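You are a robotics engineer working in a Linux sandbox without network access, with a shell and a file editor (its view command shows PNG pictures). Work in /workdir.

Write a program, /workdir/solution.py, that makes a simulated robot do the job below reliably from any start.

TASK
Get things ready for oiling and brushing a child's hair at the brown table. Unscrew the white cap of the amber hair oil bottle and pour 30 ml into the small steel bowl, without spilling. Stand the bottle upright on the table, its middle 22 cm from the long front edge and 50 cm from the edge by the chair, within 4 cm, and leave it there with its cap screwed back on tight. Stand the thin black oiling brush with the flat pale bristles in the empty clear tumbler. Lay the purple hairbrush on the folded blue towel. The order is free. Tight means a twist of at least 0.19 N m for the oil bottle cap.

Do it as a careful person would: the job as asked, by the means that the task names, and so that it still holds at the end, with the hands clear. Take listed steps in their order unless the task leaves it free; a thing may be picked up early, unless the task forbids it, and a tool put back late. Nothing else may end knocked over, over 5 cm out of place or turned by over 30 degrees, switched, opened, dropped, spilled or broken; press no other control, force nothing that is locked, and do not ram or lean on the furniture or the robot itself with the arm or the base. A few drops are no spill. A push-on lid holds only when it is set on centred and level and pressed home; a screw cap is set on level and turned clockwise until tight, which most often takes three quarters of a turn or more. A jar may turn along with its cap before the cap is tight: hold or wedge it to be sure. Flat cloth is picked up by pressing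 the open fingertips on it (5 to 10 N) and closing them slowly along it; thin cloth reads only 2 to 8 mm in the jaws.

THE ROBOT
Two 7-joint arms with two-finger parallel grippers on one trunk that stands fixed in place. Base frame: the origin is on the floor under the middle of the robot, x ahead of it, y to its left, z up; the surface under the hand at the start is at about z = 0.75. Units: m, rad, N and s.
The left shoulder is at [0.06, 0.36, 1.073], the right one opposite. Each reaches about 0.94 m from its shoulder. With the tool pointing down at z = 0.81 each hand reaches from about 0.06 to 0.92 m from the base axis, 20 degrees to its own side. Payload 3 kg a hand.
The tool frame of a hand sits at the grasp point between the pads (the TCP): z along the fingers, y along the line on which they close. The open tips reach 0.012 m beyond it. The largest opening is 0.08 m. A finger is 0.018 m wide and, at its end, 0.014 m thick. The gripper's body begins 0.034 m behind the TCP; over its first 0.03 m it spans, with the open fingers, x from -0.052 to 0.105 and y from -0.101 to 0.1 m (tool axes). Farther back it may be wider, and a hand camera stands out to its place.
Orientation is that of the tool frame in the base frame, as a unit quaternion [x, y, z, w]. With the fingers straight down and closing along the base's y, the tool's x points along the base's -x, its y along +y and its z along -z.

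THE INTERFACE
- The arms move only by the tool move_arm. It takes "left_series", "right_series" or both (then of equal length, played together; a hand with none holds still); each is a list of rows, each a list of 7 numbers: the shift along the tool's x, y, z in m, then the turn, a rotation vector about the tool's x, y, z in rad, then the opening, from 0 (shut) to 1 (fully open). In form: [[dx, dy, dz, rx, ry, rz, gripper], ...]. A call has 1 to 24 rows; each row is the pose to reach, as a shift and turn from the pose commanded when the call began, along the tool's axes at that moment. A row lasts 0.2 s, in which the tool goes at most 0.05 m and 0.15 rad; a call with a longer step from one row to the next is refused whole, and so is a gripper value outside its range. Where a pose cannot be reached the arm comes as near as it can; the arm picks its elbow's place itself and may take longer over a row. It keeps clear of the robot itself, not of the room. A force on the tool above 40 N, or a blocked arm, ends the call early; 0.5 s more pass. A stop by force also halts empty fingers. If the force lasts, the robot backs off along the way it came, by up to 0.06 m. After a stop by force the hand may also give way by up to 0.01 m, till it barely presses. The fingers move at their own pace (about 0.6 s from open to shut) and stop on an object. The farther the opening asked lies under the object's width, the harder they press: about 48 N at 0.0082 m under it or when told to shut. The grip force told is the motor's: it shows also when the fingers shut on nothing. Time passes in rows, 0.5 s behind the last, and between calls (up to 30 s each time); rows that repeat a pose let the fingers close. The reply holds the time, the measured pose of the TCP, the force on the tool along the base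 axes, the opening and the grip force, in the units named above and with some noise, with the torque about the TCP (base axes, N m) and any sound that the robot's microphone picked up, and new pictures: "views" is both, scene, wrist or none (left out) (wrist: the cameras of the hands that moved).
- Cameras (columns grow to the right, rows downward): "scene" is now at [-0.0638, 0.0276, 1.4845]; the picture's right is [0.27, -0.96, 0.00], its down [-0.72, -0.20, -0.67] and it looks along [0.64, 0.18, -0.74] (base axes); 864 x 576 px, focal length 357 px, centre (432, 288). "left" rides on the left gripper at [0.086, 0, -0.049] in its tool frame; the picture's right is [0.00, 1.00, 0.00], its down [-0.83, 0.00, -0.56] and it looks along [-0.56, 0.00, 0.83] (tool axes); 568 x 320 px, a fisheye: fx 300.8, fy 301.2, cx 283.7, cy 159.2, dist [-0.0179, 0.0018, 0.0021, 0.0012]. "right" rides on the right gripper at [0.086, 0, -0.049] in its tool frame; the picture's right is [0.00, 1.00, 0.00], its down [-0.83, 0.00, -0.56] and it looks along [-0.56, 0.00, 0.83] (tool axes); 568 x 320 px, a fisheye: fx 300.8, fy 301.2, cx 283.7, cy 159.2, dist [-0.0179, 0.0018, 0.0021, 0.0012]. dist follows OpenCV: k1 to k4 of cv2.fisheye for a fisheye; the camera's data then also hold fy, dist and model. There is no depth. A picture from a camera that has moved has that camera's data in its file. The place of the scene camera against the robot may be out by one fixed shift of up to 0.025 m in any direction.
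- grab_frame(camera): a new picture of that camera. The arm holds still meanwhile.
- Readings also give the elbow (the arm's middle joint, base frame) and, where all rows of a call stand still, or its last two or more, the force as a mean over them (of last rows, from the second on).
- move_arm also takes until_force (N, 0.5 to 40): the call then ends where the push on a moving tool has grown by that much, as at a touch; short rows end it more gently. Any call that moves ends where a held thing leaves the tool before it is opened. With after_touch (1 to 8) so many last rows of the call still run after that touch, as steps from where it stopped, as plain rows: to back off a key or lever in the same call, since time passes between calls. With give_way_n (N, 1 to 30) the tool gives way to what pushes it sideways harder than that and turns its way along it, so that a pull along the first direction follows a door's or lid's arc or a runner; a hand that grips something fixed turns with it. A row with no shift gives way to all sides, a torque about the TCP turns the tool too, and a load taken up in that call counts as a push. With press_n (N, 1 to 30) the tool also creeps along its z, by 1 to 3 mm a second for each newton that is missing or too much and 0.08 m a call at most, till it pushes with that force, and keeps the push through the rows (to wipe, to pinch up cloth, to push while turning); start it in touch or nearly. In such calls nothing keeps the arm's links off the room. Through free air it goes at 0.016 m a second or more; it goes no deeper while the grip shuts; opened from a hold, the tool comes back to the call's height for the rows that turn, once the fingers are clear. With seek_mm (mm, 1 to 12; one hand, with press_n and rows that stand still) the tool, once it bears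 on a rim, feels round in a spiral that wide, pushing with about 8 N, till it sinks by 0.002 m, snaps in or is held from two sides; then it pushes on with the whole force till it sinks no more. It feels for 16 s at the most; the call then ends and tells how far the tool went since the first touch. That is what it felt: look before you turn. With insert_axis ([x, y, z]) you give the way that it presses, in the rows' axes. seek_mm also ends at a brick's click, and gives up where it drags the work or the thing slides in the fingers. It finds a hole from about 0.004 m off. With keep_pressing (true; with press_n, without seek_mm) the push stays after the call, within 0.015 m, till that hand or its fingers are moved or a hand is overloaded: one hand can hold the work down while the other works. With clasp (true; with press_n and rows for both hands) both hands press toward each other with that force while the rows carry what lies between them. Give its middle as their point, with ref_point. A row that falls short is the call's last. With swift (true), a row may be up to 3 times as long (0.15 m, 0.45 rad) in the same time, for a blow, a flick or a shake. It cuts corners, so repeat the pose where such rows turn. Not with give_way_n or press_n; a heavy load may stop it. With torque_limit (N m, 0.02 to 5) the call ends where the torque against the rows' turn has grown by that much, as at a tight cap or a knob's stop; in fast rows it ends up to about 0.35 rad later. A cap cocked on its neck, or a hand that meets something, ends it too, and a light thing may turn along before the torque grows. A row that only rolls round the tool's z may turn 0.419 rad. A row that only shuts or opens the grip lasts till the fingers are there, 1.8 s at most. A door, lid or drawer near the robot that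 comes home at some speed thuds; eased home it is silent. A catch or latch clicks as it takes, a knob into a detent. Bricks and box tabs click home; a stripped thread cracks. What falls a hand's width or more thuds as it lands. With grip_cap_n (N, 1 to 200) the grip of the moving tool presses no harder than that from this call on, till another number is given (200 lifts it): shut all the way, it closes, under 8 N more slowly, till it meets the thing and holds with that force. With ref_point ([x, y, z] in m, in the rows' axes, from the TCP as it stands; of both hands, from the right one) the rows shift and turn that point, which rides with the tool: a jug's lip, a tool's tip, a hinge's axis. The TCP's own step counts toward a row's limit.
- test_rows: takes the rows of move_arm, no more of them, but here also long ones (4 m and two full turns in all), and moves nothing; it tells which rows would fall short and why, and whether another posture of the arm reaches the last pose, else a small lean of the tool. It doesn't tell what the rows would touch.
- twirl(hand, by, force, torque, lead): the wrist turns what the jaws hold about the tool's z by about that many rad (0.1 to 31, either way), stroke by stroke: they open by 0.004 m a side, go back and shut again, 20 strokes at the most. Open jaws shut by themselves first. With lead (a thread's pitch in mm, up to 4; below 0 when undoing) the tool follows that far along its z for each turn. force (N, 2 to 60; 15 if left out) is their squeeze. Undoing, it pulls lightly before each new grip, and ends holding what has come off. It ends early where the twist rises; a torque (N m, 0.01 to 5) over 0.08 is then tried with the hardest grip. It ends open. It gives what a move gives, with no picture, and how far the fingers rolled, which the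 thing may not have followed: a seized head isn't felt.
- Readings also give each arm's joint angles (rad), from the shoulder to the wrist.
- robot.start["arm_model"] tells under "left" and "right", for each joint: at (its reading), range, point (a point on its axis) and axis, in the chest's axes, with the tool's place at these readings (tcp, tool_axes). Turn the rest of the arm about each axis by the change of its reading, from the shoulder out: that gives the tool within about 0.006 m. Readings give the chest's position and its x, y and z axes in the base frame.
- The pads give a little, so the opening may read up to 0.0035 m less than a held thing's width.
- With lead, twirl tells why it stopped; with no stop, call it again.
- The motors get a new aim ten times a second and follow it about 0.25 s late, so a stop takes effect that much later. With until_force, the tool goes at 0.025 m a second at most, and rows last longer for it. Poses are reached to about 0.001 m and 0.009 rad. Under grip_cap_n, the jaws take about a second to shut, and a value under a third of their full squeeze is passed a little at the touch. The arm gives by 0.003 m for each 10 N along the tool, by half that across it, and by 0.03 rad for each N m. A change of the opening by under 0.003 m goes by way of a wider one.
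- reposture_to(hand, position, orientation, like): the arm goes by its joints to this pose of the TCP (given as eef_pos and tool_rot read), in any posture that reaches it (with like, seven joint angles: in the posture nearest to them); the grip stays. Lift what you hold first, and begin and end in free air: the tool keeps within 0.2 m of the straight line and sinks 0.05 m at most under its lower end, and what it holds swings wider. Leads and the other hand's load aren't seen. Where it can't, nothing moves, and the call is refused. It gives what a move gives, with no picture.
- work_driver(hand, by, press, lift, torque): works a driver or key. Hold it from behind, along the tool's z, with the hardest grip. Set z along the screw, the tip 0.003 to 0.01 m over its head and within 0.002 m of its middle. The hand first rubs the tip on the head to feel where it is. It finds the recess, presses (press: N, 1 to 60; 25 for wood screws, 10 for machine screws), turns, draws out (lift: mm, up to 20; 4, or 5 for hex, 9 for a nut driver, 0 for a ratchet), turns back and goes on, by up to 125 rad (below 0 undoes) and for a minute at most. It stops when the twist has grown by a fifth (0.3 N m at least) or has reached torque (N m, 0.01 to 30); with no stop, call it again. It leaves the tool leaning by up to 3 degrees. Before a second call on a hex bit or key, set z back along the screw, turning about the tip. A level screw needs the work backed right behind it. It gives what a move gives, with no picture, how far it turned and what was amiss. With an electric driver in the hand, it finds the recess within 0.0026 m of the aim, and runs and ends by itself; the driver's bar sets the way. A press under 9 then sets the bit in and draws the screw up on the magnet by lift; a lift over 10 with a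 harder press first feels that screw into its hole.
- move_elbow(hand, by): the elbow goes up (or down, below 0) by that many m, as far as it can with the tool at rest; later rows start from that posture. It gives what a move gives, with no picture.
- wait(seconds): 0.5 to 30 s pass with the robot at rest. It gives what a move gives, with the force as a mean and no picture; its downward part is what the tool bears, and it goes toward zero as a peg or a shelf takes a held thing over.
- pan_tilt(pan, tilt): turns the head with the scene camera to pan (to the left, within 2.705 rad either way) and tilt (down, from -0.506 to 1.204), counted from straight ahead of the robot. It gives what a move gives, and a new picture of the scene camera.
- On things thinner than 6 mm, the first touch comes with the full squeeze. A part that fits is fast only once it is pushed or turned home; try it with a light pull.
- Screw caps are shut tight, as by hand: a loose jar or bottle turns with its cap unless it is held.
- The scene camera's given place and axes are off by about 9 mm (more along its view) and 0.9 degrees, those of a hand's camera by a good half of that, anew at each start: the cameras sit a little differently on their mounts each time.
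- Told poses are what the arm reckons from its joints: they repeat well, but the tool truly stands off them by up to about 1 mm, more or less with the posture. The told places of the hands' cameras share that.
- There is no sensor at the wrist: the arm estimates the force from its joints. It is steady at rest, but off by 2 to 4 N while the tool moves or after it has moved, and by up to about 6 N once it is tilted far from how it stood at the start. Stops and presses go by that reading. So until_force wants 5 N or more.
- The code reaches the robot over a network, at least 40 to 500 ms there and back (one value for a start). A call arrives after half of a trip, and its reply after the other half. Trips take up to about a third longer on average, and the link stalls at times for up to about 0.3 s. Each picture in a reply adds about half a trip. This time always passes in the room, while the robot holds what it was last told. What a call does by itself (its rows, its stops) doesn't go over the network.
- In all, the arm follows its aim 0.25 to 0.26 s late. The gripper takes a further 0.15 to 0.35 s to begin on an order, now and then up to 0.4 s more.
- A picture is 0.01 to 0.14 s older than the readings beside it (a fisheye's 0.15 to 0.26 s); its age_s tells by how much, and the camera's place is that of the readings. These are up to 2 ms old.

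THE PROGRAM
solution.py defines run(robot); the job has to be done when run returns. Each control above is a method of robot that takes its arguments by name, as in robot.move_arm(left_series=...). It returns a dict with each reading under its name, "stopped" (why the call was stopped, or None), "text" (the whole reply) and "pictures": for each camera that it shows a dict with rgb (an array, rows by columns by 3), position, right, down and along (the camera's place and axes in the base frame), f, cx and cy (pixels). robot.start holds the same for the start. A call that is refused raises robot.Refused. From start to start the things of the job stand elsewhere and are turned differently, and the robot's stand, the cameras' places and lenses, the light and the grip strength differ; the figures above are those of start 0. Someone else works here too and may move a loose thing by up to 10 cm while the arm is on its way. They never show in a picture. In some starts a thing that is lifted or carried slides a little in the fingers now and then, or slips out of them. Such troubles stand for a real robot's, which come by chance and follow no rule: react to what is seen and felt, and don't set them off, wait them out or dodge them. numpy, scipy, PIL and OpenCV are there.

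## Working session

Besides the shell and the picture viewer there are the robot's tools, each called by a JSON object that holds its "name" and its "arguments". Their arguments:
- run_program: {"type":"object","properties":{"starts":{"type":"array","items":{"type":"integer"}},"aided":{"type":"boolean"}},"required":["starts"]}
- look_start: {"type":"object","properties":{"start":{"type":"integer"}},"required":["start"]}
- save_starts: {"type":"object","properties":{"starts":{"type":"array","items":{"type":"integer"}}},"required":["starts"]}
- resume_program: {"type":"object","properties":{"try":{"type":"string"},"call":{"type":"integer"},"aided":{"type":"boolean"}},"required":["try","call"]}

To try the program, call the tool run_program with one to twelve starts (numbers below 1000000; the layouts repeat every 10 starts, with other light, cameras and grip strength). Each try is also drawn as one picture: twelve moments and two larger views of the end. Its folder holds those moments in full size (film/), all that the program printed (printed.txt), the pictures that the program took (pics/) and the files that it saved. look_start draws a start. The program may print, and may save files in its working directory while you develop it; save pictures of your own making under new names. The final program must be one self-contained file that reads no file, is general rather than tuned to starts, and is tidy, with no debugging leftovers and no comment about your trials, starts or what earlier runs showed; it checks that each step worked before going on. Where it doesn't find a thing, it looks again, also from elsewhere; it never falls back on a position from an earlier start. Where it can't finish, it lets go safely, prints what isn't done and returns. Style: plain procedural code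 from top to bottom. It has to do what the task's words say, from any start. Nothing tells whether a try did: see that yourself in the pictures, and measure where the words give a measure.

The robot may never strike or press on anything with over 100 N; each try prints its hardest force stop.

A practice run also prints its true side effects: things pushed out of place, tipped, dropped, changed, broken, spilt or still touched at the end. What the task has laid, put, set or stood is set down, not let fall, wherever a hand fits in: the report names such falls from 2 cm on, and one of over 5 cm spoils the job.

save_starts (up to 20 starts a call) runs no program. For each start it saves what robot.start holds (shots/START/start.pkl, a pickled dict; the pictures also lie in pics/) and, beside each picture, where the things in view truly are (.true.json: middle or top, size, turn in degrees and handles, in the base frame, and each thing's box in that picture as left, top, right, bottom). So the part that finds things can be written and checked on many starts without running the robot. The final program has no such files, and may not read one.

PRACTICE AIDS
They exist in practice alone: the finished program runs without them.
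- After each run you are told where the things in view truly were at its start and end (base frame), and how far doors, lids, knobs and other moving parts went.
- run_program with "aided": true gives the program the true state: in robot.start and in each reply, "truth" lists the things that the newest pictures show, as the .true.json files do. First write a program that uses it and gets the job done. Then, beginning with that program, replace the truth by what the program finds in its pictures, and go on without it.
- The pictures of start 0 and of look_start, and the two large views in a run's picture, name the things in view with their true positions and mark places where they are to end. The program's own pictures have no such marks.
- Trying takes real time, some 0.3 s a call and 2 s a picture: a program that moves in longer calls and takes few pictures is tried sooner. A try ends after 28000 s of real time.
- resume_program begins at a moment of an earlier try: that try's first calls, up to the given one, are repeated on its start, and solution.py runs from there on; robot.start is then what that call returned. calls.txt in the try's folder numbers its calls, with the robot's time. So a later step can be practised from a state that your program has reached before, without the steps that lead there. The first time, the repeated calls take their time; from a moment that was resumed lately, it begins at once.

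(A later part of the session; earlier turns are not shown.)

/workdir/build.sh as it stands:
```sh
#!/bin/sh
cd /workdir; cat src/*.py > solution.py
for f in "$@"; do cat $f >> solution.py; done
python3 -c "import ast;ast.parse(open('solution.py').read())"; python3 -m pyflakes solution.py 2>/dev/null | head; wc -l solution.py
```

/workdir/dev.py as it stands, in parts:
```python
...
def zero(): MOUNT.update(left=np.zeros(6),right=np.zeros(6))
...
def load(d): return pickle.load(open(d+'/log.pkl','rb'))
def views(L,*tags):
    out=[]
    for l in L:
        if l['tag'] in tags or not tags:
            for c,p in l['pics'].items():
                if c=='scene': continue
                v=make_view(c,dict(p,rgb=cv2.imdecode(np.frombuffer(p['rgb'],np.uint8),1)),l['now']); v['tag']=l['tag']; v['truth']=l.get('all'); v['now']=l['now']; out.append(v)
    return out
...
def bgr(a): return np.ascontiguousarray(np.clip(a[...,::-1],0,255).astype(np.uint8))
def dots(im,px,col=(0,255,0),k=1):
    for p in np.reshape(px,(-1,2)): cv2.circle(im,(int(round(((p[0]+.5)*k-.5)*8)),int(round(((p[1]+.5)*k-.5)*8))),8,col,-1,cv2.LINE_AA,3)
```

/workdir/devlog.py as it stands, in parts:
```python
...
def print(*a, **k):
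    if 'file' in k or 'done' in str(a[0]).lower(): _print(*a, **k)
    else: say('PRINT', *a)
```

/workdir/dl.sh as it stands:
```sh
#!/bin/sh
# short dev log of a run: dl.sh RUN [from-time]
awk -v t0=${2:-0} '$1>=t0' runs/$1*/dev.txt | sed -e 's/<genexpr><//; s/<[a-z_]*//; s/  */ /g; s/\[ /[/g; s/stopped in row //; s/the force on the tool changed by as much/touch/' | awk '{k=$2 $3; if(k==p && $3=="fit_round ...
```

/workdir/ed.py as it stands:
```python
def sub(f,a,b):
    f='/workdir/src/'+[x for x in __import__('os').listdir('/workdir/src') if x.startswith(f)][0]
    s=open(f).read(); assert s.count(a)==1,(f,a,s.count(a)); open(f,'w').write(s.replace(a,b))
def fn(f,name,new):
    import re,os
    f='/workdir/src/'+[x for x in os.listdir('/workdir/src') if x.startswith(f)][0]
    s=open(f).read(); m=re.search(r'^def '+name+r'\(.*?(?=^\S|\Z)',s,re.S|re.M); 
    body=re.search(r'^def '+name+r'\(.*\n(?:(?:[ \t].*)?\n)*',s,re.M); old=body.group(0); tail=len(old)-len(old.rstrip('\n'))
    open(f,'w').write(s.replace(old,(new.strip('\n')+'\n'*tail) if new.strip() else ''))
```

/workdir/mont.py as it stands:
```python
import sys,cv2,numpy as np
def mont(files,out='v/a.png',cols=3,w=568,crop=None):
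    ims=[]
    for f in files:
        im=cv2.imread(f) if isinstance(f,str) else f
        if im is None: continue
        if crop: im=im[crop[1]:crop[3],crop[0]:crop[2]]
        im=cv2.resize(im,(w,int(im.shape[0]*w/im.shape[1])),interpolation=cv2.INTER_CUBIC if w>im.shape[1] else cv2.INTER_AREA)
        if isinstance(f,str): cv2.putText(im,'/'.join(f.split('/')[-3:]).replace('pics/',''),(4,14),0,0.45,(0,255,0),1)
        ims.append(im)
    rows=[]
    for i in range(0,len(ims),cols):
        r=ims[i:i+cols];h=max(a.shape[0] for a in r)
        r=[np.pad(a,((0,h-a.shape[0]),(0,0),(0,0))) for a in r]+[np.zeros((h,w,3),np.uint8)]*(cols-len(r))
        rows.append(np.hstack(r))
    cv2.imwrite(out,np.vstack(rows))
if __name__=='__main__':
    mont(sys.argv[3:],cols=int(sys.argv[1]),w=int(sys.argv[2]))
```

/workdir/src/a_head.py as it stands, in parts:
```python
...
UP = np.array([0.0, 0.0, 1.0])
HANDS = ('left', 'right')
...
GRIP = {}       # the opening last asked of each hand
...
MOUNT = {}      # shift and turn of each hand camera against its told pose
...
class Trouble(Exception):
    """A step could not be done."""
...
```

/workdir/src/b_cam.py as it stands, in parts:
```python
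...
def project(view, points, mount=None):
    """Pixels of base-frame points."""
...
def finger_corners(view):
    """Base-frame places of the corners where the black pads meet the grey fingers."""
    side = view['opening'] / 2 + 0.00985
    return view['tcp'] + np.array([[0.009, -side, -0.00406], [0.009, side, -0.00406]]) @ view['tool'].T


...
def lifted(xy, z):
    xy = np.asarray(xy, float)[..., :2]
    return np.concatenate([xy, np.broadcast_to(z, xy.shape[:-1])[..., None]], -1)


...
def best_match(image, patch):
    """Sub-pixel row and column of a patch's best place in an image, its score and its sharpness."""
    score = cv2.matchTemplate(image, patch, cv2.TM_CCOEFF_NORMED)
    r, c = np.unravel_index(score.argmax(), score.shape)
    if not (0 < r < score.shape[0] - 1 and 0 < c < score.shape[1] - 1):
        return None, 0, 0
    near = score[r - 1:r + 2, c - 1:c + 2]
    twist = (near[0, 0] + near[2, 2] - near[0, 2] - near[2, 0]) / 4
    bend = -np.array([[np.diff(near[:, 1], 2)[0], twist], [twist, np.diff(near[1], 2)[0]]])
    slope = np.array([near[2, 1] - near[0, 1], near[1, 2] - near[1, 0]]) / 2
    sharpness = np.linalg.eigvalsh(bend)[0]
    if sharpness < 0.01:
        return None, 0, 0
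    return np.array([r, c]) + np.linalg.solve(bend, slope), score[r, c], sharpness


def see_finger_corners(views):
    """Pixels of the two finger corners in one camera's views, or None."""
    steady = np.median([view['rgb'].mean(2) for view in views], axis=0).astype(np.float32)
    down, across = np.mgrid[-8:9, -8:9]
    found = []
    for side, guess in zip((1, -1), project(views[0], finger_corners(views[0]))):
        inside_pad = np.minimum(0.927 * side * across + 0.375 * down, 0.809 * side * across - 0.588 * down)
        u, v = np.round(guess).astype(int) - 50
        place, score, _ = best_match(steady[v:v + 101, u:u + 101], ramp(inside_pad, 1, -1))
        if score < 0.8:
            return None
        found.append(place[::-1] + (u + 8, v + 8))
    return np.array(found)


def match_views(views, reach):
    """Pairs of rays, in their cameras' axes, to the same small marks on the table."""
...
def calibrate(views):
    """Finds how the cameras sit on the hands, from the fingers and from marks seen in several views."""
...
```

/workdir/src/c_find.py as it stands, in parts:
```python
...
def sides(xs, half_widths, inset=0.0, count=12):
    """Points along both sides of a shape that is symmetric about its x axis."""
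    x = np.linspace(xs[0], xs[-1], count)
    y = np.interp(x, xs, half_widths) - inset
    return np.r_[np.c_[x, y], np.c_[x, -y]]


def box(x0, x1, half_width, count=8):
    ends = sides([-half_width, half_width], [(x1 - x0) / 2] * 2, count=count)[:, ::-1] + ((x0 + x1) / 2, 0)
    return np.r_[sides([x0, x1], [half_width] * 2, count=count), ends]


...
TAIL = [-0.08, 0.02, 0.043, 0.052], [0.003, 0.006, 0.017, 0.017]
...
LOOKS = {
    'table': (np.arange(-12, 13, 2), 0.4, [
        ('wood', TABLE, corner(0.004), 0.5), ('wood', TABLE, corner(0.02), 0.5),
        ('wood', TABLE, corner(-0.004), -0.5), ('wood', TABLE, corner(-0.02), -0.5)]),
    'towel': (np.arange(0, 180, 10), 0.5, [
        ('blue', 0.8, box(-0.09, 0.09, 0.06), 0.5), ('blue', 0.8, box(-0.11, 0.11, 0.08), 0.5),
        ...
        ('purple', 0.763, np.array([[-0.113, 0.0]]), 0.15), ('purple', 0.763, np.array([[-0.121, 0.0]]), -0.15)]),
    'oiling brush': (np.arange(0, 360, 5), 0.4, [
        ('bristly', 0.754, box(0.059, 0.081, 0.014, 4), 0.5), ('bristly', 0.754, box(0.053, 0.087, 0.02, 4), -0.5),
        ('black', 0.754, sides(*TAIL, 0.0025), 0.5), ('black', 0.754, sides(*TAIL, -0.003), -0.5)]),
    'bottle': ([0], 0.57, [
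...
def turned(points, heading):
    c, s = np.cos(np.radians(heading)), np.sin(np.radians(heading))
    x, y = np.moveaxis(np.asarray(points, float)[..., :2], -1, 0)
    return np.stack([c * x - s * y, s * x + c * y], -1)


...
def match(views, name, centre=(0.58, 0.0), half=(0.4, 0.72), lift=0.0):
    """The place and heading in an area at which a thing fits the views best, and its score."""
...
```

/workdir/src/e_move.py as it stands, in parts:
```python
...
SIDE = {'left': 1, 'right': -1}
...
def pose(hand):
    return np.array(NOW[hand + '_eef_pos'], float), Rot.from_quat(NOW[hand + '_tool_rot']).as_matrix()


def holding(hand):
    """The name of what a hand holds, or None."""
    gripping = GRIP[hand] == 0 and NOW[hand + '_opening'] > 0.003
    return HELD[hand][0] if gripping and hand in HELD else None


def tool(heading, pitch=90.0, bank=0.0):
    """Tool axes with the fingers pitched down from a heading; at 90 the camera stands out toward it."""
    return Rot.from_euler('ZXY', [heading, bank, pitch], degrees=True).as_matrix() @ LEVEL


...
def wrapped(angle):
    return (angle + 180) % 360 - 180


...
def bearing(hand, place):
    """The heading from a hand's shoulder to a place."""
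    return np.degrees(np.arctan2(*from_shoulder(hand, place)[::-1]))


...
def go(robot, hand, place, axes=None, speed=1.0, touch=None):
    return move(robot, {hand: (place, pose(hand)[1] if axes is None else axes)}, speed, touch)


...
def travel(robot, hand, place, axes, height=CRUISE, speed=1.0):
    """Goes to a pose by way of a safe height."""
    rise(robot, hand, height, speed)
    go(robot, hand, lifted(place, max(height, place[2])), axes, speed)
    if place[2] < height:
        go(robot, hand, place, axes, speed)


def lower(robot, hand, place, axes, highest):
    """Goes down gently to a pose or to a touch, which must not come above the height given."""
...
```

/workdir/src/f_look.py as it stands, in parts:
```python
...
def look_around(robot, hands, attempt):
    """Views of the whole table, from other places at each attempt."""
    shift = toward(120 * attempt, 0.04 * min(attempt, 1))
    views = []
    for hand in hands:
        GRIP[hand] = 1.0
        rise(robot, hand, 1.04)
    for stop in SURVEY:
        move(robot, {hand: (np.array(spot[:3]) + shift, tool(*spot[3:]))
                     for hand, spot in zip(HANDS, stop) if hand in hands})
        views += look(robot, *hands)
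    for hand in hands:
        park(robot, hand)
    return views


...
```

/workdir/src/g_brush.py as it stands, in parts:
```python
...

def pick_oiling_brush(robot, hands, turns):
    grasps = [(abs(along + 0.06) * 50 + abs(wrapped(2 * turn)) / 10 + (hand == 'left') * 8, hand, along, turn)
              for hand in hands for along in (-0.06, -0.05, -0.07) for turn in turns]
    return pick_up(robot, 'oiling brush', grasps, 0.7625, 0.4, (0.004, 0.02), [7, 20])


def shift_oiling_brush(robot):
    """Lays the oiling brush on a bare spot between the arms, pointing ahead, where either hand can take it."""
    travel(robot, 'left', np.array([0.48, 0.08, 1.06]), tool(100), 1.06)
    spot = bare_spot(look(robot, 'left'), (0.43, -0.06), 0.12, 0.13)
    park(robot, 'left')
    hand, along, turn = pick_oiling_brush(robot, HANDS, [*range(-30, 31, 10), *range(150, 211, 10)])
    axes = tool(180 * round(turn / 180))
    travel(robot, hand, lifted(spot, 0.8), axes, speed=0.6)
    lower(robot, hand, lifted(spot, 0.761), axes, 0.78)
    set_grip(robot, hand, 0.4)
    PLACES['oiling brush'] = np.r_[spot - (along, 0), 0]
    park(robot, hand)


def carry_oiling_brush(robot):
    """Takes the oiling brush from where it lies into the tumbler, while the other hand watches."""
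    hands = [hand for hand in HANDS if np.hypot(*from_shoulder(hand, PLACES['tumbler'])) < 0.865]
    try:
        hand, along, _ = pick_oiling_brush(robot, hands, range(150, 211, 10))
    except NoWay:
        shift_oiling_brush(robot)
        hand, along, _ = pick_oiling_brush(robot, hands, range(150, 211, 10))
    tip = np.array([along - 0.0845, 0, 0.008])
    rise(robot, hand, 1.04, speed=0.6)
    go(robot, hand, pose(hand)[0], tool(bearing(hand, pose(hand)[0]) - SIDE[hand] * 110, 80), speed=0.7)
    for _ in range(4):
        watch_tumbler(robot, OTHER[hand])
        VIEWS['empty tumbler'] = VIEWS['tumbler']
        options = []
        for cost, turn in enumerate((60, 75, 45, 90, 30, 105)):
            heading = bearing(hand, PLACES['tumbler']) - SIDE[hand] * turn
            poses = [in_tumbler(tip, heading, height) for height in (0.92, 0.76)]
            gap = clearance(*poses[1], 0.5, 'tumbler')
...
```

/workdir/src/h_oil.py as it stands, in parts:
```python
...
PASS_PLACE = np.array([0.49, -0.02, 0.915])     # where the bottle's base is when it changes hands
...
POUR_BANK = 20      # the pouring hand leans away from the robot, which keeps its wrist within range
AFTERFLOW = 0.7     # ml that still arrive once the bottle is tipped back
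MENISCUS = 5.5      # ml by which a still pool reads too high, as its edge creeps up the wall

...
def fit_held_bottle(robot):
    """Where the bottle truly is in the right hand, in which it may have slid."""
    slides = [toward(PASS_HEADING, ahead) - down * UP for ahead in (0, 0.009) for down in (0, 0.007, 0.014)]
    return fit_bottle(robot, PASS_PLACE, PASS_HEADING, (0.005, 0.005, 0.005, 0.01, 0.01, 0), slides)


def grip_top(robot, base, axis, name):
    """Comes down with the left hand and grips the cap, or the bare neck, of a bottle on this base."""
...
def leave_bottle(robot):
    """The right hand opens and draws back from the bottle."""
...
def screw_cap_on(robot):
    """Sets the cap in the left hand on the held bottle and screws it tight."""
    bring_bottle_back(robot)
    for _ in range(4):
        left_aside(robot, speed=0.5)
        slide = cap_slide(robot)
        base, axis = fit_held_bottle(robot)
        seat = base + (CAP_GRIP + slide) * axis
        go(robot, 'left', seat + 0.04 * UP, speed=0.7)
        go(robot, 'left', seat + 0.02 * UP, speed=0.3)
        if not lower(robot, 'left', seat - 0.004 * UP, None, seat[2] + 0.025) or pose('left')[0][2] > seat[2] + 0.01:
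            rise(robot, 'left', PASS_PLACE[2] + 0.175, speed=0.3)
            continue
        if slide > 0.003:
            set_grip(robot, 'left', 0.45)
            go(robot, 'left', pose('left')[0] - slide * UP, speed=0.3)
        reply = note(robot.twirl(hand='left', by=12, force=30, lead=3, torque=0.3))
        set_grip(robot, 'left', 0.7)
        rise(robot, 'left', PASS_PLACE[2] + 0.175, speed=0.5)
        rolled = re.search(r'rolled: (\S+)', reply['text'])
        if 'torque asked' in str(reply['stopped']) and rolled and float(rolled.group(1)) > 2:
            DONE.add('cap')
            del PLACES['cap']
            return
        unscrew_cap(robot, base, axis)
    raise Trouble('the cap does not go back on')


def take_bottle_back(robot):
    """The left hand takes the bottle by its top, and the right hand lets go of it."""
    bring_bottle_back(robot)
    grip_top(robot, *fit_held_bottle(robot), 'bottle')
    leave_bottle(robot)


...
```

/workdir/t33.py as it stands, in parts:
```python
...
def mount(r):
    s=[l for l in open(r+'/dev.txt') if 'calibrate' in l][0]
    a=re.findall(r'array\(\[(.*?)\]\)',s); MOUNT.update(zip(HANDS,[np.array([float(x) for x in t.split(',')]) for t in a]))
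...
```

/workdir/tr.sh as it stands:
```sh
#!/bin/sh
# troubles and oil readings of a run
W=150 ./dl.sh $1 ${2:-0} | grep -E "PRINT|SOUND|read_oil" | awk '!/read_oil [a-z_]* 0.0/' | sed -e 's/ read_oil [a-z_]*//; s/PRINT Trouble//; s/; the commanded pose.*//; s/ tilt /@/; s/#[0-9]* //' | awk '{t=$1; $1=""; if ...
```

View /workdir/v/b.png

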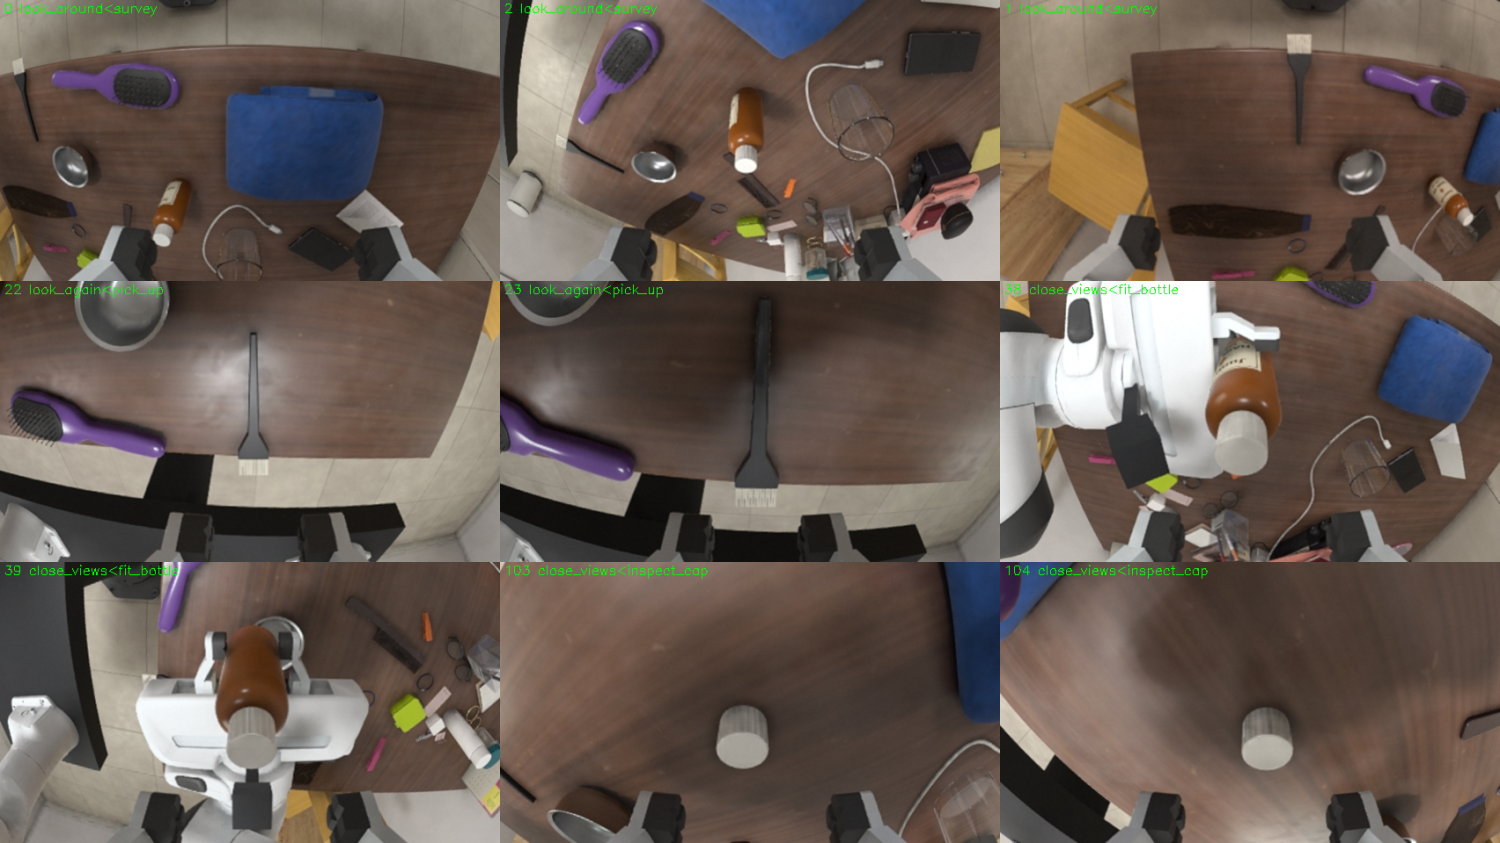

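View /workdir/v/a.png

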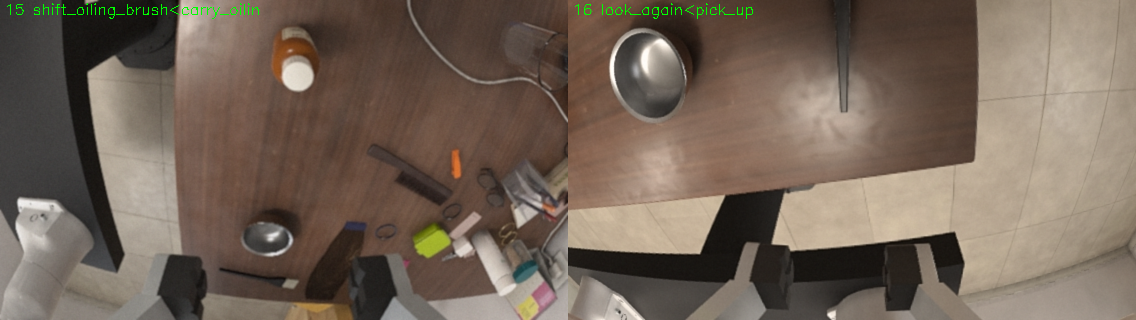

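```bash
cd /workdir && cat > t36.py <<'EOF'
from dev import *
ims=[]
for r in sys.argv[1:]:
    L=load('runs/'+r); V=views(L[:10]); zero()
    for hand in HANDS:
        own=[v for v in V if v['hand']==hand]; c=see_finger_corners(own); g=project(own[0],finger_corners(own[0]))
        print(r,hand,None if c is None else (c-g).ravel().round(1),[round(v['opening'],4) for v in own])
        st=np.median([v['rgb'] for v in own],axis=0)
        for k in (0,1):
            u,v=np.round(g[k]).astype(int)-50; im=cv2.resize(bgr(st)[v:v+101,u:u+101],None,fx=3,fy=3,interpolation=cv2.INTER_CUBIC)
            if c is not None: dots(im,c[k]-(u,v),k=3)
            dots(im,g[k]-(u,v),(0,0,255),3); ims.append(cv2.copyMakeBorder(im,0,303-im.shape[0],0,0,0))
    for reach in (8,4):
        i,_=match_views(V,reach); print(reach,len(i),np.bincount(i.ravel(),minlength=10))
mont(ims,cols=4,w=303)
EOF
python3 t36.py 024_start9 024_start6
```

```text
024_start9 left [26.2 21.  11.5 14.5] [0.08, 0.08, 0.08, 0.08, 0.08]
024_start9 right [ 9.6 -0.5  1.9 -0.6] [0.08, 0.08, 0.08, 0.08, 0.08]
8 903 [ 74 203 101 255  79 253 144 262 157 278]
4 622 [ 63 167  54 241  32 247  29 113  37 261]
024_start6 left [-17.9   1.5   3.2   3. ] [0.0799, 0.0799, 0.0799, 0.0799, 0.0799]
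024_start6 right [-14.8 -11.  -15.2  -8. ] [0.0799, 0.0799, 0.0799, 0.0799, 0.0799]
8 864 [ 54 190  75 248  66 274 111 243 131 336]
4 274 [ 13  92  29  99  27  74  32   0  67 115]
```

View /workdir/v/a.png

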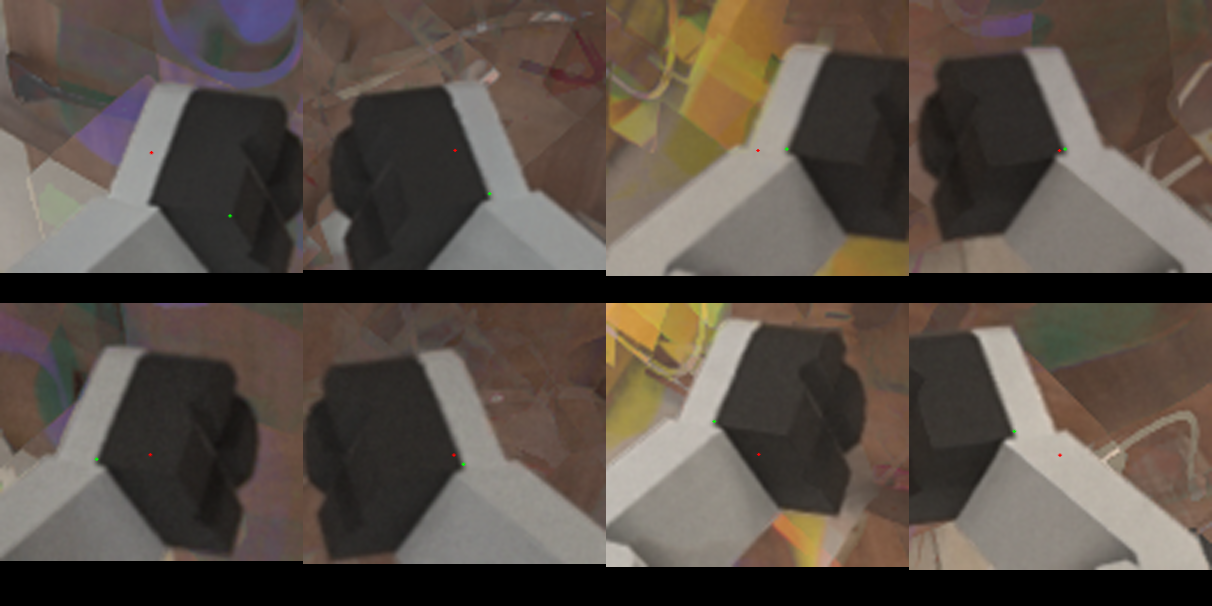

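```bash
cd /workdir && cat > e3.py <<'EOF'
from ed import *
sub('b', '''    r, c = np.unravel_index(score.argmax(), score.shape)
    if not (0 < r''', '''    contrast = cv2.matchTemplate(image, patch, cv2.TM_CCOEFF)
    r, c = np.unravel_index((score * (contrast > contrast.max() / 2)).argmax(), score.shape)
    if not (0 < r''')
sub('b', "    return np.array(found)\n", "    return np.array(found) if abs(found[0][1] - found[1][1]) < 12 else None\n")
sub('f', '''    for hand in hands:
        GRIP[hand] = 1.0
''', '''    for hand in hands:
        if holding(hand):
            raise Trouble(f'the {hand} hand is not free')
        GRIP[hand] = 1.0
''')
sub('h', '''    grip_top(robot, *fit_held_bottle(robot), 'bottle')
    leave_bottle(robot)''', '''    try:
        base, axis = fit_held_bottle(robot)
    except Trouble:
        base, axis = PASS_PLACE, UP
    grip_top(robot, base, axis, 'bottle')
    leave_bottle(robot)''')
sub('h', "AFTERFLOW = 0.7 ", "AFTERFLOW = 2.0 ")
sub('h', "MENISCUS = 5.5 ", "MENISCUS = 5.0 ")
sub('g', '''def pick_oiling_brush(robot, hands, turns):
    grasps = [(abs(along + 0.06) * 50 + abs(wrapped(2 * turn)) / 10 + (hand == 'left') * 8, hand, along, turn)
              for hand in hands for along in (-0.06, -0.05, -0.07) for turn in turns]''',
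'''def pick_oiling_brush(robot, hands):
    grasps = [(abs(along + 0.06) * 50 + abs(turn - 180) / 5 + (hand == 'left') * 8, hand, along, turn)
              for hand in hands for along in (-0.06, -0.05, -0.07) for turn in range(150, 211, 10)]''')
sub('g', '''    hand, along, turn = pick_oiling_brush(robot, HANDS, [*range(-30, 31, 10), *range(150, 211, 10)])
    axes = tool(180 * round(turn / 180))
    travel(robot, hand, lifted(spot, 0.8), axes, speed=0.6)
    lower(robot, hand, lifted(spot, 0.761), axes, 0.78)''', '''    hand, along, _ = pick_oiling_brush(robot, HANDS)
    travel(robot, hand, lifted(spot, 0.8), tool(180), speed=0.6)
    lower(robot, hand, lifted(spot, 0.761), None, 0.78)''')
s=open('src/g_brush.py').read().replace("hands, range(150, 211, 10))","hands)"); open('src/g_brush.py','w').write(s)
sub('g', '''    go(robot, hand, pose(hand)[0], tool(bearing(hand, pose(hand)[0]) - SIDE[hand] * 110, 80), speed=0.7)''',
 '''    go(robot, hand, np.array([0.5, 0.33 * SIDE[hand], 1.04]), tool(-110 * SIDE[hand], 80), speed=0.7)''')
EOF
python3 e3.py; cat > t37.py <<'EOF'
from dev import *
base=LOOKS['oiling brush']
def W(a): return (base[0],0.4,[(k,z,p,np.sign(w)*(a if k=='bristly' else 1-a)) for k,z,p,w in base[2]])
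for r in sorted(glob.glob('runs/019*')+glob.glob('runs/024*')+['runs/020_start7','runs/015_start1','runs/015_start2','runs/009_start0']):
    L=load(r); V=views(L[:10]); zero(); ok=calibrate(V); np.save(r+'/mount.npy',np.array([MOUNT[h] for h in HANDS]))
    T=[l['all'] for l in L[:10]][-1]['oiling brush']; c=np.array(T['centre']); s='%s %s %s'%(r[5:],ok,(MOUNT['left']*1000).round(1))
    K=[l for l in L if l['tag']=='look_again<pick_up' and 'oiling brush' in l['places'] and np.linalg.norm(np.array(l['now'][list(l['pics'])[0]+'_eef_pos'][:2])-c[:2])<0.08][:2]; K=views(K)
    res={}
    for a in (0.5,0.3):
        LOOKS['oiling brush']=W(a); res[a]=[match(V,'oiling brush',c,0.012)[1]]+[match([k],'oiling brush',c,0.012)[1] for k in K]
    for v in V+K: cv2.line(v['hidden'],*[project(v,c+d*lifted(turned((1,0),T['yaw']),0)).astype(int).tolist() for d in (-0.085,0.085)],1,25)
    for a in (0.5,0.3):
        LOOKS['oiling brush']=W(a); s+=' | %s false %.2f %.2f'%(np.round(res[a],2),match(V,'oiling brush')[1],max([0]+[match([k],'oiling brush',c,0.14)[1] for k in K]))
    print(s,flush=True)
EOF
time python3 t37.py
```

```text
009_start0 True [-5.6  0.3 -1.7 -3.5 -3.8  2. ] | [0.85 0.87 0.58] false 0.35 0.34 | [0.84 0.86 0.62] false 0.25 0.41
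015_start1 True [-2.   0.4 -9.4  3.9 -5.  -1.9] | [0.82 0.97 0.97] false 0.38 0.68 | [0.8  0.96 0.97] false 0.28 0.61
015_start2 True [ 5.5 -3.3 -9.  -8.6 -6.   2.5] | [0.81 0.64 0.92] false 0.39 0.65 | [0.81 0.62 0.92] false 0.23 0.59
019_start3 True [-2.5 -0.8 -0.6  0.7  3.4  9.2] | [0.81 0.91 0.93] false 0.32 0.67 | [0.78 0.91 0.94] false 0.29 0.60
019_start4 True [ 2.6 -1.5  0.2 -4.5  2.5  8.4] | [0.83 0.96 0.96] false 0.30 0.68 | [0.83 0.95 0.96] false 0.24 0.60
019_start5 True [  2.8   0.8   4.3 -11.5  -0.5   3.3] | [0.87 0.94 0.81] false 0.36 0.54 | [0.89 0.94 0.86] false 0.24 0.51
020_start7 True [-0.7 -4.6 -1.3 -7.3 -3.1  8.5] | [0.86 0.97 0.94] false 0.31 0.65 | [0.85 0.96 0.94] false 0.24 0.57
024_start6 True [ 2.3  0.6  6.2 -0.1  9.1  0.4] | [0.83 0.28 0.27] false 0.29 0.33 | [0.81 0.34 0.33] false 0.25 0.21
024_start8 True [ 0.3 -0.8  6.3 -6.7 -7.2  4.1] | [0.92 0.98 0.97] false 0.34 0.67 | [0.91 0.98 0.97] false 0.26 0.60
024_start9 True [-2.6 -3.3  5.9 -8.6 -3.9 -1.5] | [0.76 0.41 0.46] false 0.28 0.31 | [0.73 0.45 0.55] false 0.25 0.22
real	2m3.084s
user	2m3.350s
sys	0m1.407s
```

```bash
cd /workdir && python3 - <<'EOF'
from ed import *
sub('c', """    'oiling brush': (np.arange(0, 360, 5), 0.4, [
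        ('bristly', 0.754, box(0.059, 0.081, 0.014, 4), 0.5), ('bristly', 0.754, box(0.053, 0.087, 0.02, 4), -0.5),
        ('black', 0.754, sides(*TAIL, 0.0025), 0.5), ('black', 0.754, sides(*TAIL, -0.003), -0.5)]),""",
"""    'oiling brush': (np.arange(0, 360, 5), 0.35, [
        ('bristly', 0.754, box(0.059, 0.081, 0.014, 4), 0.3), ('bristly', 0.754, box(0.053, 0.087, 0.02, 4), -0.3),
        ('black', 0.754, sides(*TAIL, 0.0025), 0.7), ('black', 0.754, sides(*TAIL, -0.003), -0.7)]),""")
EOF
W=135 ./dl.sh 024_start8 340 | awk '$1<520' | grep -v "lower 2\|look_again" ; echo; W=135 ./dl.sh 024_start9 474 | awk '$1<660' | grep -v "find [tho]\|look_again\|read_oil"; W=135 ./dl.sh 024_start9 385 | grep -m2 "find.*bottle"
```

```text
 346.4 #76 fit_loose_cap inspect_cap (array([0.53 , 0.057 , 0.7595]), 'upright', None) err [0. 1.] -178 
 346.4 #76 fit_round fetch_cap [0.5301 0.0566 0.7604] tilt [0. 0.] q 0.80 err [0.1 0.6 -0.6] 
 352.2 #76 lower grip_top False z 0.7643 aim 0.7644 
 353.8 #76 set_grip grip_top left 0.00 -> 0.0239 44.2N 
 358.0 STOP left_aside 1 (left hand): the held thing left the tool; the comman [] [0.5293, 0.0575, 0.9999] [0.3469, -0.3581, 0.9469]
 358.0 PRINT Trouble: 1 (left hand): the held thing left the tool; the commanded pose is now the measured one
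 382.6 #81 match seek_cap cap [0.569 -0.129 0. ] 0.95 err [-4. 3.] 47 
 384.6 #81 choose heading_at the cap 100 of 13 
 399.1 #85 fit_loose_cap inspect_cap (array([0.573 , -0.131 , 0.7625]), 'lying', 40) err [0. 1.] 47 
 405.6 #86 bare_spot cap_spot [0.53 0.055] 
 405.6 #86 choose heading_at the cap 100 of 1 
 405.6 #86 choose topple_cap the cap (array([0.57 , -0.1335, 0.7661]), array([-320., 50., -0.])) of 4 
 414.1 #86 lower topple_cap False z 0.7658 aim 0.7661 
 415.7 #86 set_grip topple_cap left 0.00 -> 0.0239 43.9N 
 430.3 STOP lower 16 (left hand): the force on the tool changed by as muc [] [0.5297, 0.0551, 0.7704] [0.4892, -0.3893, 0.9471]
 430.3 #86 lower set_cap_down True z 0.7704 aim 0.7600 
 433.2 #86 choose heading_at the cap 100 of 13 
 447.8 #90 fit_loose_cap inspect_cap (array([0.529, 0.056, 0.761]), 'upturned', None) err [0. 0.] 6 
 452.0 #91 bare_spot cap_spot [0.47 0.01] 
 452.0 #91 choose heading_at the cap 140 of 10 
 452.0 #91 choose topple_cap the cap (array([0.5283, 0.0522, 0.7661]), array([-280., 50., 0.])) of 20 
 459.8 #91 lower topple_cap False z 0.7658 aim 0.7661 
 461.3 #91 set_grip topple_cap left 0.00 -> 0.0239 44.1N 
 476.1 STOP lower 16 (left hand): the force on the tool changed by as muc [] [0.4698, 0.0103, 0.7713] [0.4892, -0.3893, 0.947]
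 476.1 #91 lower set_cap_down True z 0.7713 aim 0.7600 
 478.9 #91 choose heading_at the cap 80 of 13 
 494.6 #95 fit_loose_cap inspect_cap (array([0.463 , 0.014 , 0.7625]), 'lying', 140) err [-1. 0.] -50 
 499.0 #96 bare_spot cap_spot [0.53 0.055] 
 499.0 #96 choose heading_at the cap 100 of 1 
 499.0 #96 choose topple_cap the cap (array([0.466 , 0.0115, 0.7661]), array([-220., 50., 0.])) of 2 
 507.1 #96 lower topple_cap False z 0.7659 aim 0.7661 
 508.8 #96 set_grip topple_cap left 0.00 -> 0.0241 43.7N 

 520.8 #71 match find bowl [0.531 -0.072 0. ] 0.80 err [1. -2.] 90 
 520.8 #71 match find bottle [0.879 -0.069 0. ] 0.51 err [383. -136.] 4 
 520.8 #71 match find fallen bottle [0.492 0.061 85.3333] 0.56 cpu 2.3
 520.8 #71 choose pick_up the fallen bottle ('right', -0.029, 30) of 7 
 546.9 #73 lower pick_up False z 0.7667 aim 0.7670 
 548.9 #73 set_grip pick_up right 0.00 -> 0.0422 35.1N 
 581.3 #75 fit_round fit_bottle [0.4846 -0.0267 1.0423] tilt [0.1 0.1] q 0.42 err [-5.4 -7.7 3.3] 
 589.4 #75 lower grip_top False z 1.0465 aim 1.0463 
 591.5 #75 set_grip grip_top left 0.00 -> 0.0237 35.3N 
 621.6 STOP unscrew_cap it has come off its thread and is still held ['rolled: -5.428'] [0.4893, -0.0197, 1.0558] [0.4893, -0.0154, 0.9
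 636.1 #76 bare_spot cap_spot [0.51 0.09] 
 636.1 #76 choose heading_at the cap 60 of 13 
 648.2 STOP lower 18 (left hand): the force on the tool changed by as muc [] [0.5105, 0.0898, 0.7691] [0.4888, -0.2, 0.9468]
 648.2 #76 lower set_cap_down True z 0.7691 aim 0.7600 
 656.4 #76 choose set_up_pouring the bowl 105 of 6 
 396.9 #55 match find bottle [0.876 -0.174 0. ] 0.42 err [380. -241.] 4 
 396.9 #55 match find fallen bottle [0.493 0.061 86.6667] 0.60 cpu 2.4
```

```bash
cd /workdir && ./build.sh devlog.py
```

```text
1688 solution.py
```

{"name": "run_program", "arguments": {"starts": [16,19,10,11], "aided": true}}

```text
start 16: the program ran to its end; ended at 567 s after 334 calls; force stops 0; side effects: none; picture: runs/025_start16/film.png
truly, at the start (base frame, m): hair oil bottle middle [0.492, 0.088, 0.811], turned 151.0 degrees; steel oil bowl middle [0.507, -0.214, 0.769], turned -78.0 degrees; table front strip top [0.478, 0.14, 0.75], turned -90.0 degrees; oiling brush middle [0.511, -0.378, 0.754], turned -9.0 degrees; tumbler middle [0.808, 0.182, 0.796], turned -58.0 degrees; hairbrush middle [0.385, -0.143, 0.77], turned -87.0 degrees; folded hand towel middle [0.458, 0.314, 0.777], turned -108.0 degrees; oil bottle cap middle [0.492, 0.088, 0.869], turned 151.0 degrees; hair piece middle [0.66, -0.325, 0.753], its own corners [[0.641, -0.185, 0.753], [0.621, -0.425, 0.753], [0.693, -0.465, 0.753], [0.679, -0.185, 0.753]], 100% lying open; hair band middle [0.725, -0.203, 0.752]; charging plug middle [0.674, 0.245, 0.753], turned 141.0 degrees; pin box lid middle [0.828, -0.208, 0.774], turned to -0.0 degrees (shut 0.0, open 115.0); section clip jaw middle [0.82, -0.34, 0.758], turned to -0.0 degrees (shut 0.0, open 26.0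); phone middle [0.746, 0.352, 0.754], turned 141.0 degrees; folded notice middle [0.674, 0.443, 0.765], its own corners [[0.59, 0.408, 0.75], [0.61, 0.392, 0.807], [0.711, 0.516, 0.807], [0.691, 0.532, 0.75]], 53% lying open; dressing comb middle [0.72, -0.078, 0.752], turned -20.0 degrees
truly, at the end (base frame, m): hair oil bottle middle [0.569, 0.015, 0.811], turned 150.0 degrees; steel oil bowl middle [0.507, -0.214, 0.769], turned -78.0 degrees; table front strip top [0.478, 0.14, 0.75], turned -90.0 degrees; oiling brush middle [0.815, 0.16, 0.832], turned 107.0 degrees; tumbler middle [0.808, 0.182, 0.796], turned -58.0 degrees; hairbrush middle [0.461, 0.32, 0.825], turned -108.0 degrees; folded hand towel middle [0.458, 0.314, 0.777], turned -108.0 degrees; folded notice middle [0.674, 0.443, 0.765], its own corners [[0.59, 0.408, 0.75], [0.61, 0.392, 0.807], [0.711, 0.516, 0.807], [0.691, 0.532, 0.75]], 53% lying open; hair piece middle [0.66, -0.325, 0.753], its own corners [[0.641, -0.185, 0.753], [0.621, -0.425, 0.753], [0.693, -0.465, 0.753], [0.679, -0.185, 0.753]], 100% lying open; charging plug middle [0.674, 0.245, 0.753], turned 141.0 degrees
truly, parts that move: pin box lid turns from 0 (shut) to 115 (open) degrees: -0 at the start, -0 to -0 on the way, -0 at the end; section clip jaw turns from 0 (shut) to 26 (open) degrees: -0 at the start, -0 to -0 on the way, -0 at the end; orange hair clip jaw turns from 0 (shut) to 26 (open) degrees: -0 at the start, -0 to -0 on the way, -0 at the end; card wallet flap turns from 0 (shut) to 170 (open) degrees: -0 at the start, -0 to -0 on the way, -0 at the end; right arm of the glasses turns from 0 (shut) to 78 (open) degrees: -0 at the start, -0 to -0 on the way, -0 at the end; trinket box lid turns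 from 0 (shut) to 105 (open) degrees: -0 at the start, -0 to -0 on the way, -0 at the end; sticker booklet cover turns from 0 (shut) to 180 (open) degrees: -0 at the start, -0 to -0 on the way, -0 at the end; radio tuning knob turns from 0 (shut) to 270 (open) degrees: 0 at the start, 0 to 0 on the way, 0 at the end
All done.

start 19: the program ran to its end; ended at 716 s after 472 calls; force stops 0; side effects: none; picture: runs/025_start19/film.png
truly, at the start (base frame, m): hair oil bottle middle [0.581, 0.13, 0.811], turned -36.0 degrees; steel oil bowl middle [0.53, -0.07, 0.769], turned -90.0 degrees; table front strip top [0.478, 0.19, 0.75], turned -90.0 degrees; oiling brush middle [0.41, -0.18, 0.754], turned -177.0 degrees; tumbler middle [0.699, 0.231, 0.796], turned 17.0 degrees; hairbrush middle [0.392, 0.032, 0.77], turned 81.0 degrees; folded hand towel middle [0.49, 0.33, 0.777], turned -90.0 degrees; hair band middle [0.725, -0.153, 0.752]; oil bottle cap middle [0.581, 0.13, 0.869], turned -36.0 degrees; hair piece middle [0.66, -0.275, 0.753], its own corners [[0.641, -0.135, 0.753], [0.621, -0.375, 0.753], [0.693, -0.415, 0.753], [0.679, -0.135, 0.753]], 100% lying open; pin box lid middle [0.828, -0.158, 0.774], turned to -0.0 degrees (shut 0.0, open 115.0); pin box middle [0.828, -0.157, 0.76], turned -34.0 degrees; talc bottle cap middle [0.972, -0.153, 0.889], turned -36.0 degrees; section clip jaw middle [0.82, -0.29, 0.758], turned to -0.0 degrees (shut 0.0, open 26.0); dressing comb middle [0.72, -0.028, 0.752], turned -20.0 degrees; section clip middle [0.82, -0.285, 0.751], turned -86.0 degrees
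truly, at the end (base frame, m): hair oil bottle middle [0.567, 0.059, 0.811], turned -157.0 degrees; steel oil bowl middle [0.53, -0.07, 0.769], turned -90.0 degrees; table front strip top [0.478, 0.19, 0.75], turned -90.0 degrees; oiling brush middle [0.707, 0.209, 0.832], turned 111.0 degrees; tumbler middle [0.699, 0.231, 0.796], turned 17.0 degrees; hairbrush middle [0.486, 0.318, 0.825], turned 91.0 degrees; folded hand towel middle [0.49, 0.33, 0.777], turned -90.0 degrees; folded notice middle [0.674, 0.493, 0.765], its own corners [[0.59, 0.458, 0.75], [0.61, 0.442, 0.807], [0.711, 0.566, 0.807], [0.691, 0.582, 0.75]], 53% lying open; oil bottle cap middle [0.524, 0.195, 0.761], turned -82.0 degrees; hair piece middle [0.66, -0.275, 0.753], its own corners [[0.641, -0.135, 0.753], [0.621, -0.375, 0.753], [0.693, -0.415, 0.753], [0.679, -0.135, 0.753]], 100% lying open; charging plug middle [0.674, 0.295, 0.753], turned 141.0 degrees
truly, parts that move: pin box lid turns from 0 (shut) to 115 (open) degrees: -0 at the start, -0 to -0 on the way, -0 at the end; section clip jaw turns from 0 (shut) to 26 (open) degrees: -0 at the start, -0 to -0 on the way, -0 at the end; orange hair clip jaw turns from 0 (shut) to 26 (open) degrees: -0 at the start, -0 to -0 on the way, -0 at the end; card wallet flap turns from 0 (shut) to 170 (open) degrees: -0 at the start, -0 to -0 on the way, -0 at the end; radio tuning knob turns from 0 (shut) to 270 (open) degrees: 0 at the start, 0 to 0 on the way, 0 at the end; radio volume knob turns from 0 (shut) to 270 (open) degrees: 0 at the start, 0 to 0 on the way, 0 at the end; right arm of the glasses turns from 0 (shut) to 78 (open) degrees: -0 at the start, -0 to -0 on the way, -0 at the end
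Not done: the cap is not screwed on; the bottle is not on its place

start 10: the program ran to its end; ended at 618 s after 351 calls; force stops 0; side effects: none; picture: runs/025_start10/film.png
truly, at the start (base frame, m): hair oil bottle middle [0.518, 0.017, 0.811], turned -152.0 degrees; steel oil bowl middle [0.397, -0.187, 0.769], turned -57.0 degrees; table front strip top [0.478, 0.14, 0.75], turned -90.0 degrees; oiling brush middle [0.539, -0.136, 0.754], turned 122.0 degrees; tumbler middle [0.677, 0.048, 0.796], turned -132.0 degrees; hairbrush middle [0.431, 0.0, 0.77], turned -90.0 degrees; folded hand towel middle [0.453, 0.392, 0.777], turned 86.0 degrees; oil bottle cap middle [0.518, 0.017, 0.869], turned -152.0 degrees; hair band middle [0.725, -0.203, 0.752]; hair piece middle [0.66, -0.325, 0.753], its own corners [[0.641, -0.185, 0.753], [0.621, -0.425, 0.753], [0.693, -0.465, 0.753], [0.679, -0.185, 0.753]], 100% lying open; pin box lid middle [0.828, -0.208, 0.774], turned to -0.0 degrees (shut 0.0, open 115.0); dressing comb middle [0.72, -0.078, 0.752], turned -20.0 degrees; pin box middle [0.828, -0.207, 0.76], turned -34.0 degrees; charging plug middle [0.674, 0.245, 0.753], turned 141.0 degrees; section clip jaw middle [0.82, -0.34, 0.758], turned to -0.0 degrees (shut 0.0, open 26.0); talc bottle cap middle [0.972, -0.203, 0.889], turned -36.0 degrees
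truly, at the end (base frame, m): hair oil bottle middle [0.566, 0.01, 0.811], turned -154.0 degrees; steel oil bowl middle [0.397, -0.187, 0.769], turned -57.0 degrees; table front strip top [0.478, 0.14, 0.75], turned -90.0 degrees; oiling brush middle [0.666, 0.068, 0.832], turned -59.0 degrees; tumbler middle [0.677, 0.048, 0.796], turned -132.0 degrees; hairbrush middle [0.454, 0.387, 0.825], turned -93.0 degrees; folded hand towel middle [0.453, 0.392, 0.777], turned 86.0 degrees; folded notice middle [0.674, 0.443, 0.765], its own corners [[0.59, 0.408, 0.75], [0.61, 0.392, 0.807], [0.711, 0.516, 0.807], [0.691, 0.532, 0.75]], 53% lying open; hair piece middle [0.66, -0.325, 0.753], its own corners [[0.641, -0.185, 0.753], [0.621, -0.425, 0.753], [0.693, -0.465, 0.753], [0.679, -0.185, 0.753]], 100% lying open; charging plug middle [0.674, 0.245, 0.753], turned 141.0 degrees
truly, parts that move: pin box lid turns from 0 (shut) to 115 (open) degrees: -0 at the start, -0 to -0 on the way, -0 at the end; section clip jaw turns from 0 (shut) to 26 (open) degrees: -0 at the start, -0 to -0 on the way, -0 at the end; orange hair clip jaw turns from 0 (shut) to 26 (open) degrees: -0 at the start, -0 to -0 on the way, -0 at the end; card wallet flap turns from 0 (shut) to 170 (open) degrees: -0 at the start, -0 to -0 on the way, -0 at the end; radio tuning knob turns from 0 (shut) to 270 (open) degrees: 0 at the start, 0 to 0 on the way, 0 at the end; right arm of the glasses turns from 0 (shut) to 78 (open) degrees: -0 at the start, -0 to -0 on the way, -0 at the end; radio volume knob turns from 0 (shut) to 270 (open) degrees: 0 at the start, 0 to 0 on the way, 0 at the end
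All done.

start 11: the program ran to its end; ended at 579 s after 321 calls; force stops 0; side effects: none; picture: runs/025_start11/film.png
truly, at the start (base frame, m): hair oil bottle middle [0.511, -0.009, 0.811], turned -91.0 degrees; steel oil bowl middle [0.499, -0.317, 0.769], turned 163.0 degrees; table front strip top [0.428, 0.14, 0.75], turned -90.0 degrees; oiling brush middle [0.377, -0.275, 0.754], turned 94.0 degrees; tumbler middle [0.707, 0.116, 0.799], turned 169.0 degrees; hairbrush middle [0.363, 0.013, 0.77], turned 91.0 degrees; folded hand towel middle [0.402, 0.295, 0.777], turned 103.0 degrees; oil bottle cap middle [0.511, -0.009, 0.869], turned -91.0 degrees; charging plug middle [0.624, 0.245, 0.753], turned 141.0 degrees; phone middle [0.696, 0.352, 0.754], turned 141.0 degrees; folded notice middle [0.624, 0.443, 0.765], its own corners [[0.54, 0.408, 0.75], [0.56, 0.392, 0.807], [0.661, 0.516, 0.807], [0.641, 0.532, 0.75]], 53% lying open; hair piece middle [0.61, -0.325, 0.753], its own corners [[0.591, -0.185, 0.753], [0.571, -0.425, 0.753], [0.643, -0.465, 0.753], [0.629, -0.185, 0.753]], 100% lying open; charging cable middle [0.801, 0.126, 0.762]; hair band middle [0.675, -0.203, 0.752]
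truly, at the end (base frame, m): hair oil bottle middle [0.516, 0.011, 0.811], turned -92.0 degrees; steel oil bowl middle [0.499, -0.317, 0.769], turned 163.0 degrees; table front strip top [0.428, 0.14, 0.75], turned -90.0 degrees; oiling brush middle [0.704, 0.142, 0.833], turned -86.0 degrees; tumbler middle [0.707, 0.116, 0.799], turned 169.0 degrees; hairbrush middle [0.408, 0.286, 0.825], turned 104.0 degrees; folded hand towel middle [0.402, 0.295, 0.777], turned 103.0 degrees; folded notice middle [0.624, 0.443, 0.765], its own corners [[0.54, 0.408, 0.75], [0.56, 0.392, 0.807], [0.661, 0.516, 0.807], [0.641, 0.532, 0.75]], 53% lying open; hair piece middle [0.61, -0.325, 0.753], its own corners [[0.591, -0.185, 0.753], [0.571, -0.425, 0.753], [0.643, -0.465, 0.753], [0.629, -0.185, 0.753]], 100% lying open; charging plug middle [0.624, 0.245, 0.753], turned 141.0 degrees; phone middle [0.696, 0.352, 0.754], turned 141.0 degrees
truly, parts that move: pin box lid turns from 0 (shut) to 115 (open) degrees: -0 at the start, -0 to -0 on the way, -0 at the end; section clip jaw turns from 0 (shut) to 26 (open) degrees: -0 at the start, -0 to -0 on the way, -0 at the end; card wallet flap turns from 0 (shut) to 170 (open) degrees: -0 at the start, -0 to -0 on the way, -0 at the end; orange hair clip jaw turns from 0 (shut) to 26 (open) degrees: -0 at the start, -0 to -0 on the way, -0 at the end; trinket box lid turns from 0 (shut) to 105 (open) degrees: -0 at the start, -0 to -0 on the way, -0 at the end; radio tuning knob turns from 0 (shut) to 270 (open) degrees: 0 at the start, 0 to 0 on the way, 0 at the end; radio volume knob turns from 0 (shut) to 270 (open) degrees: 0 at the start, 0 to 0 on the way, 0 at the end
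All done.
```

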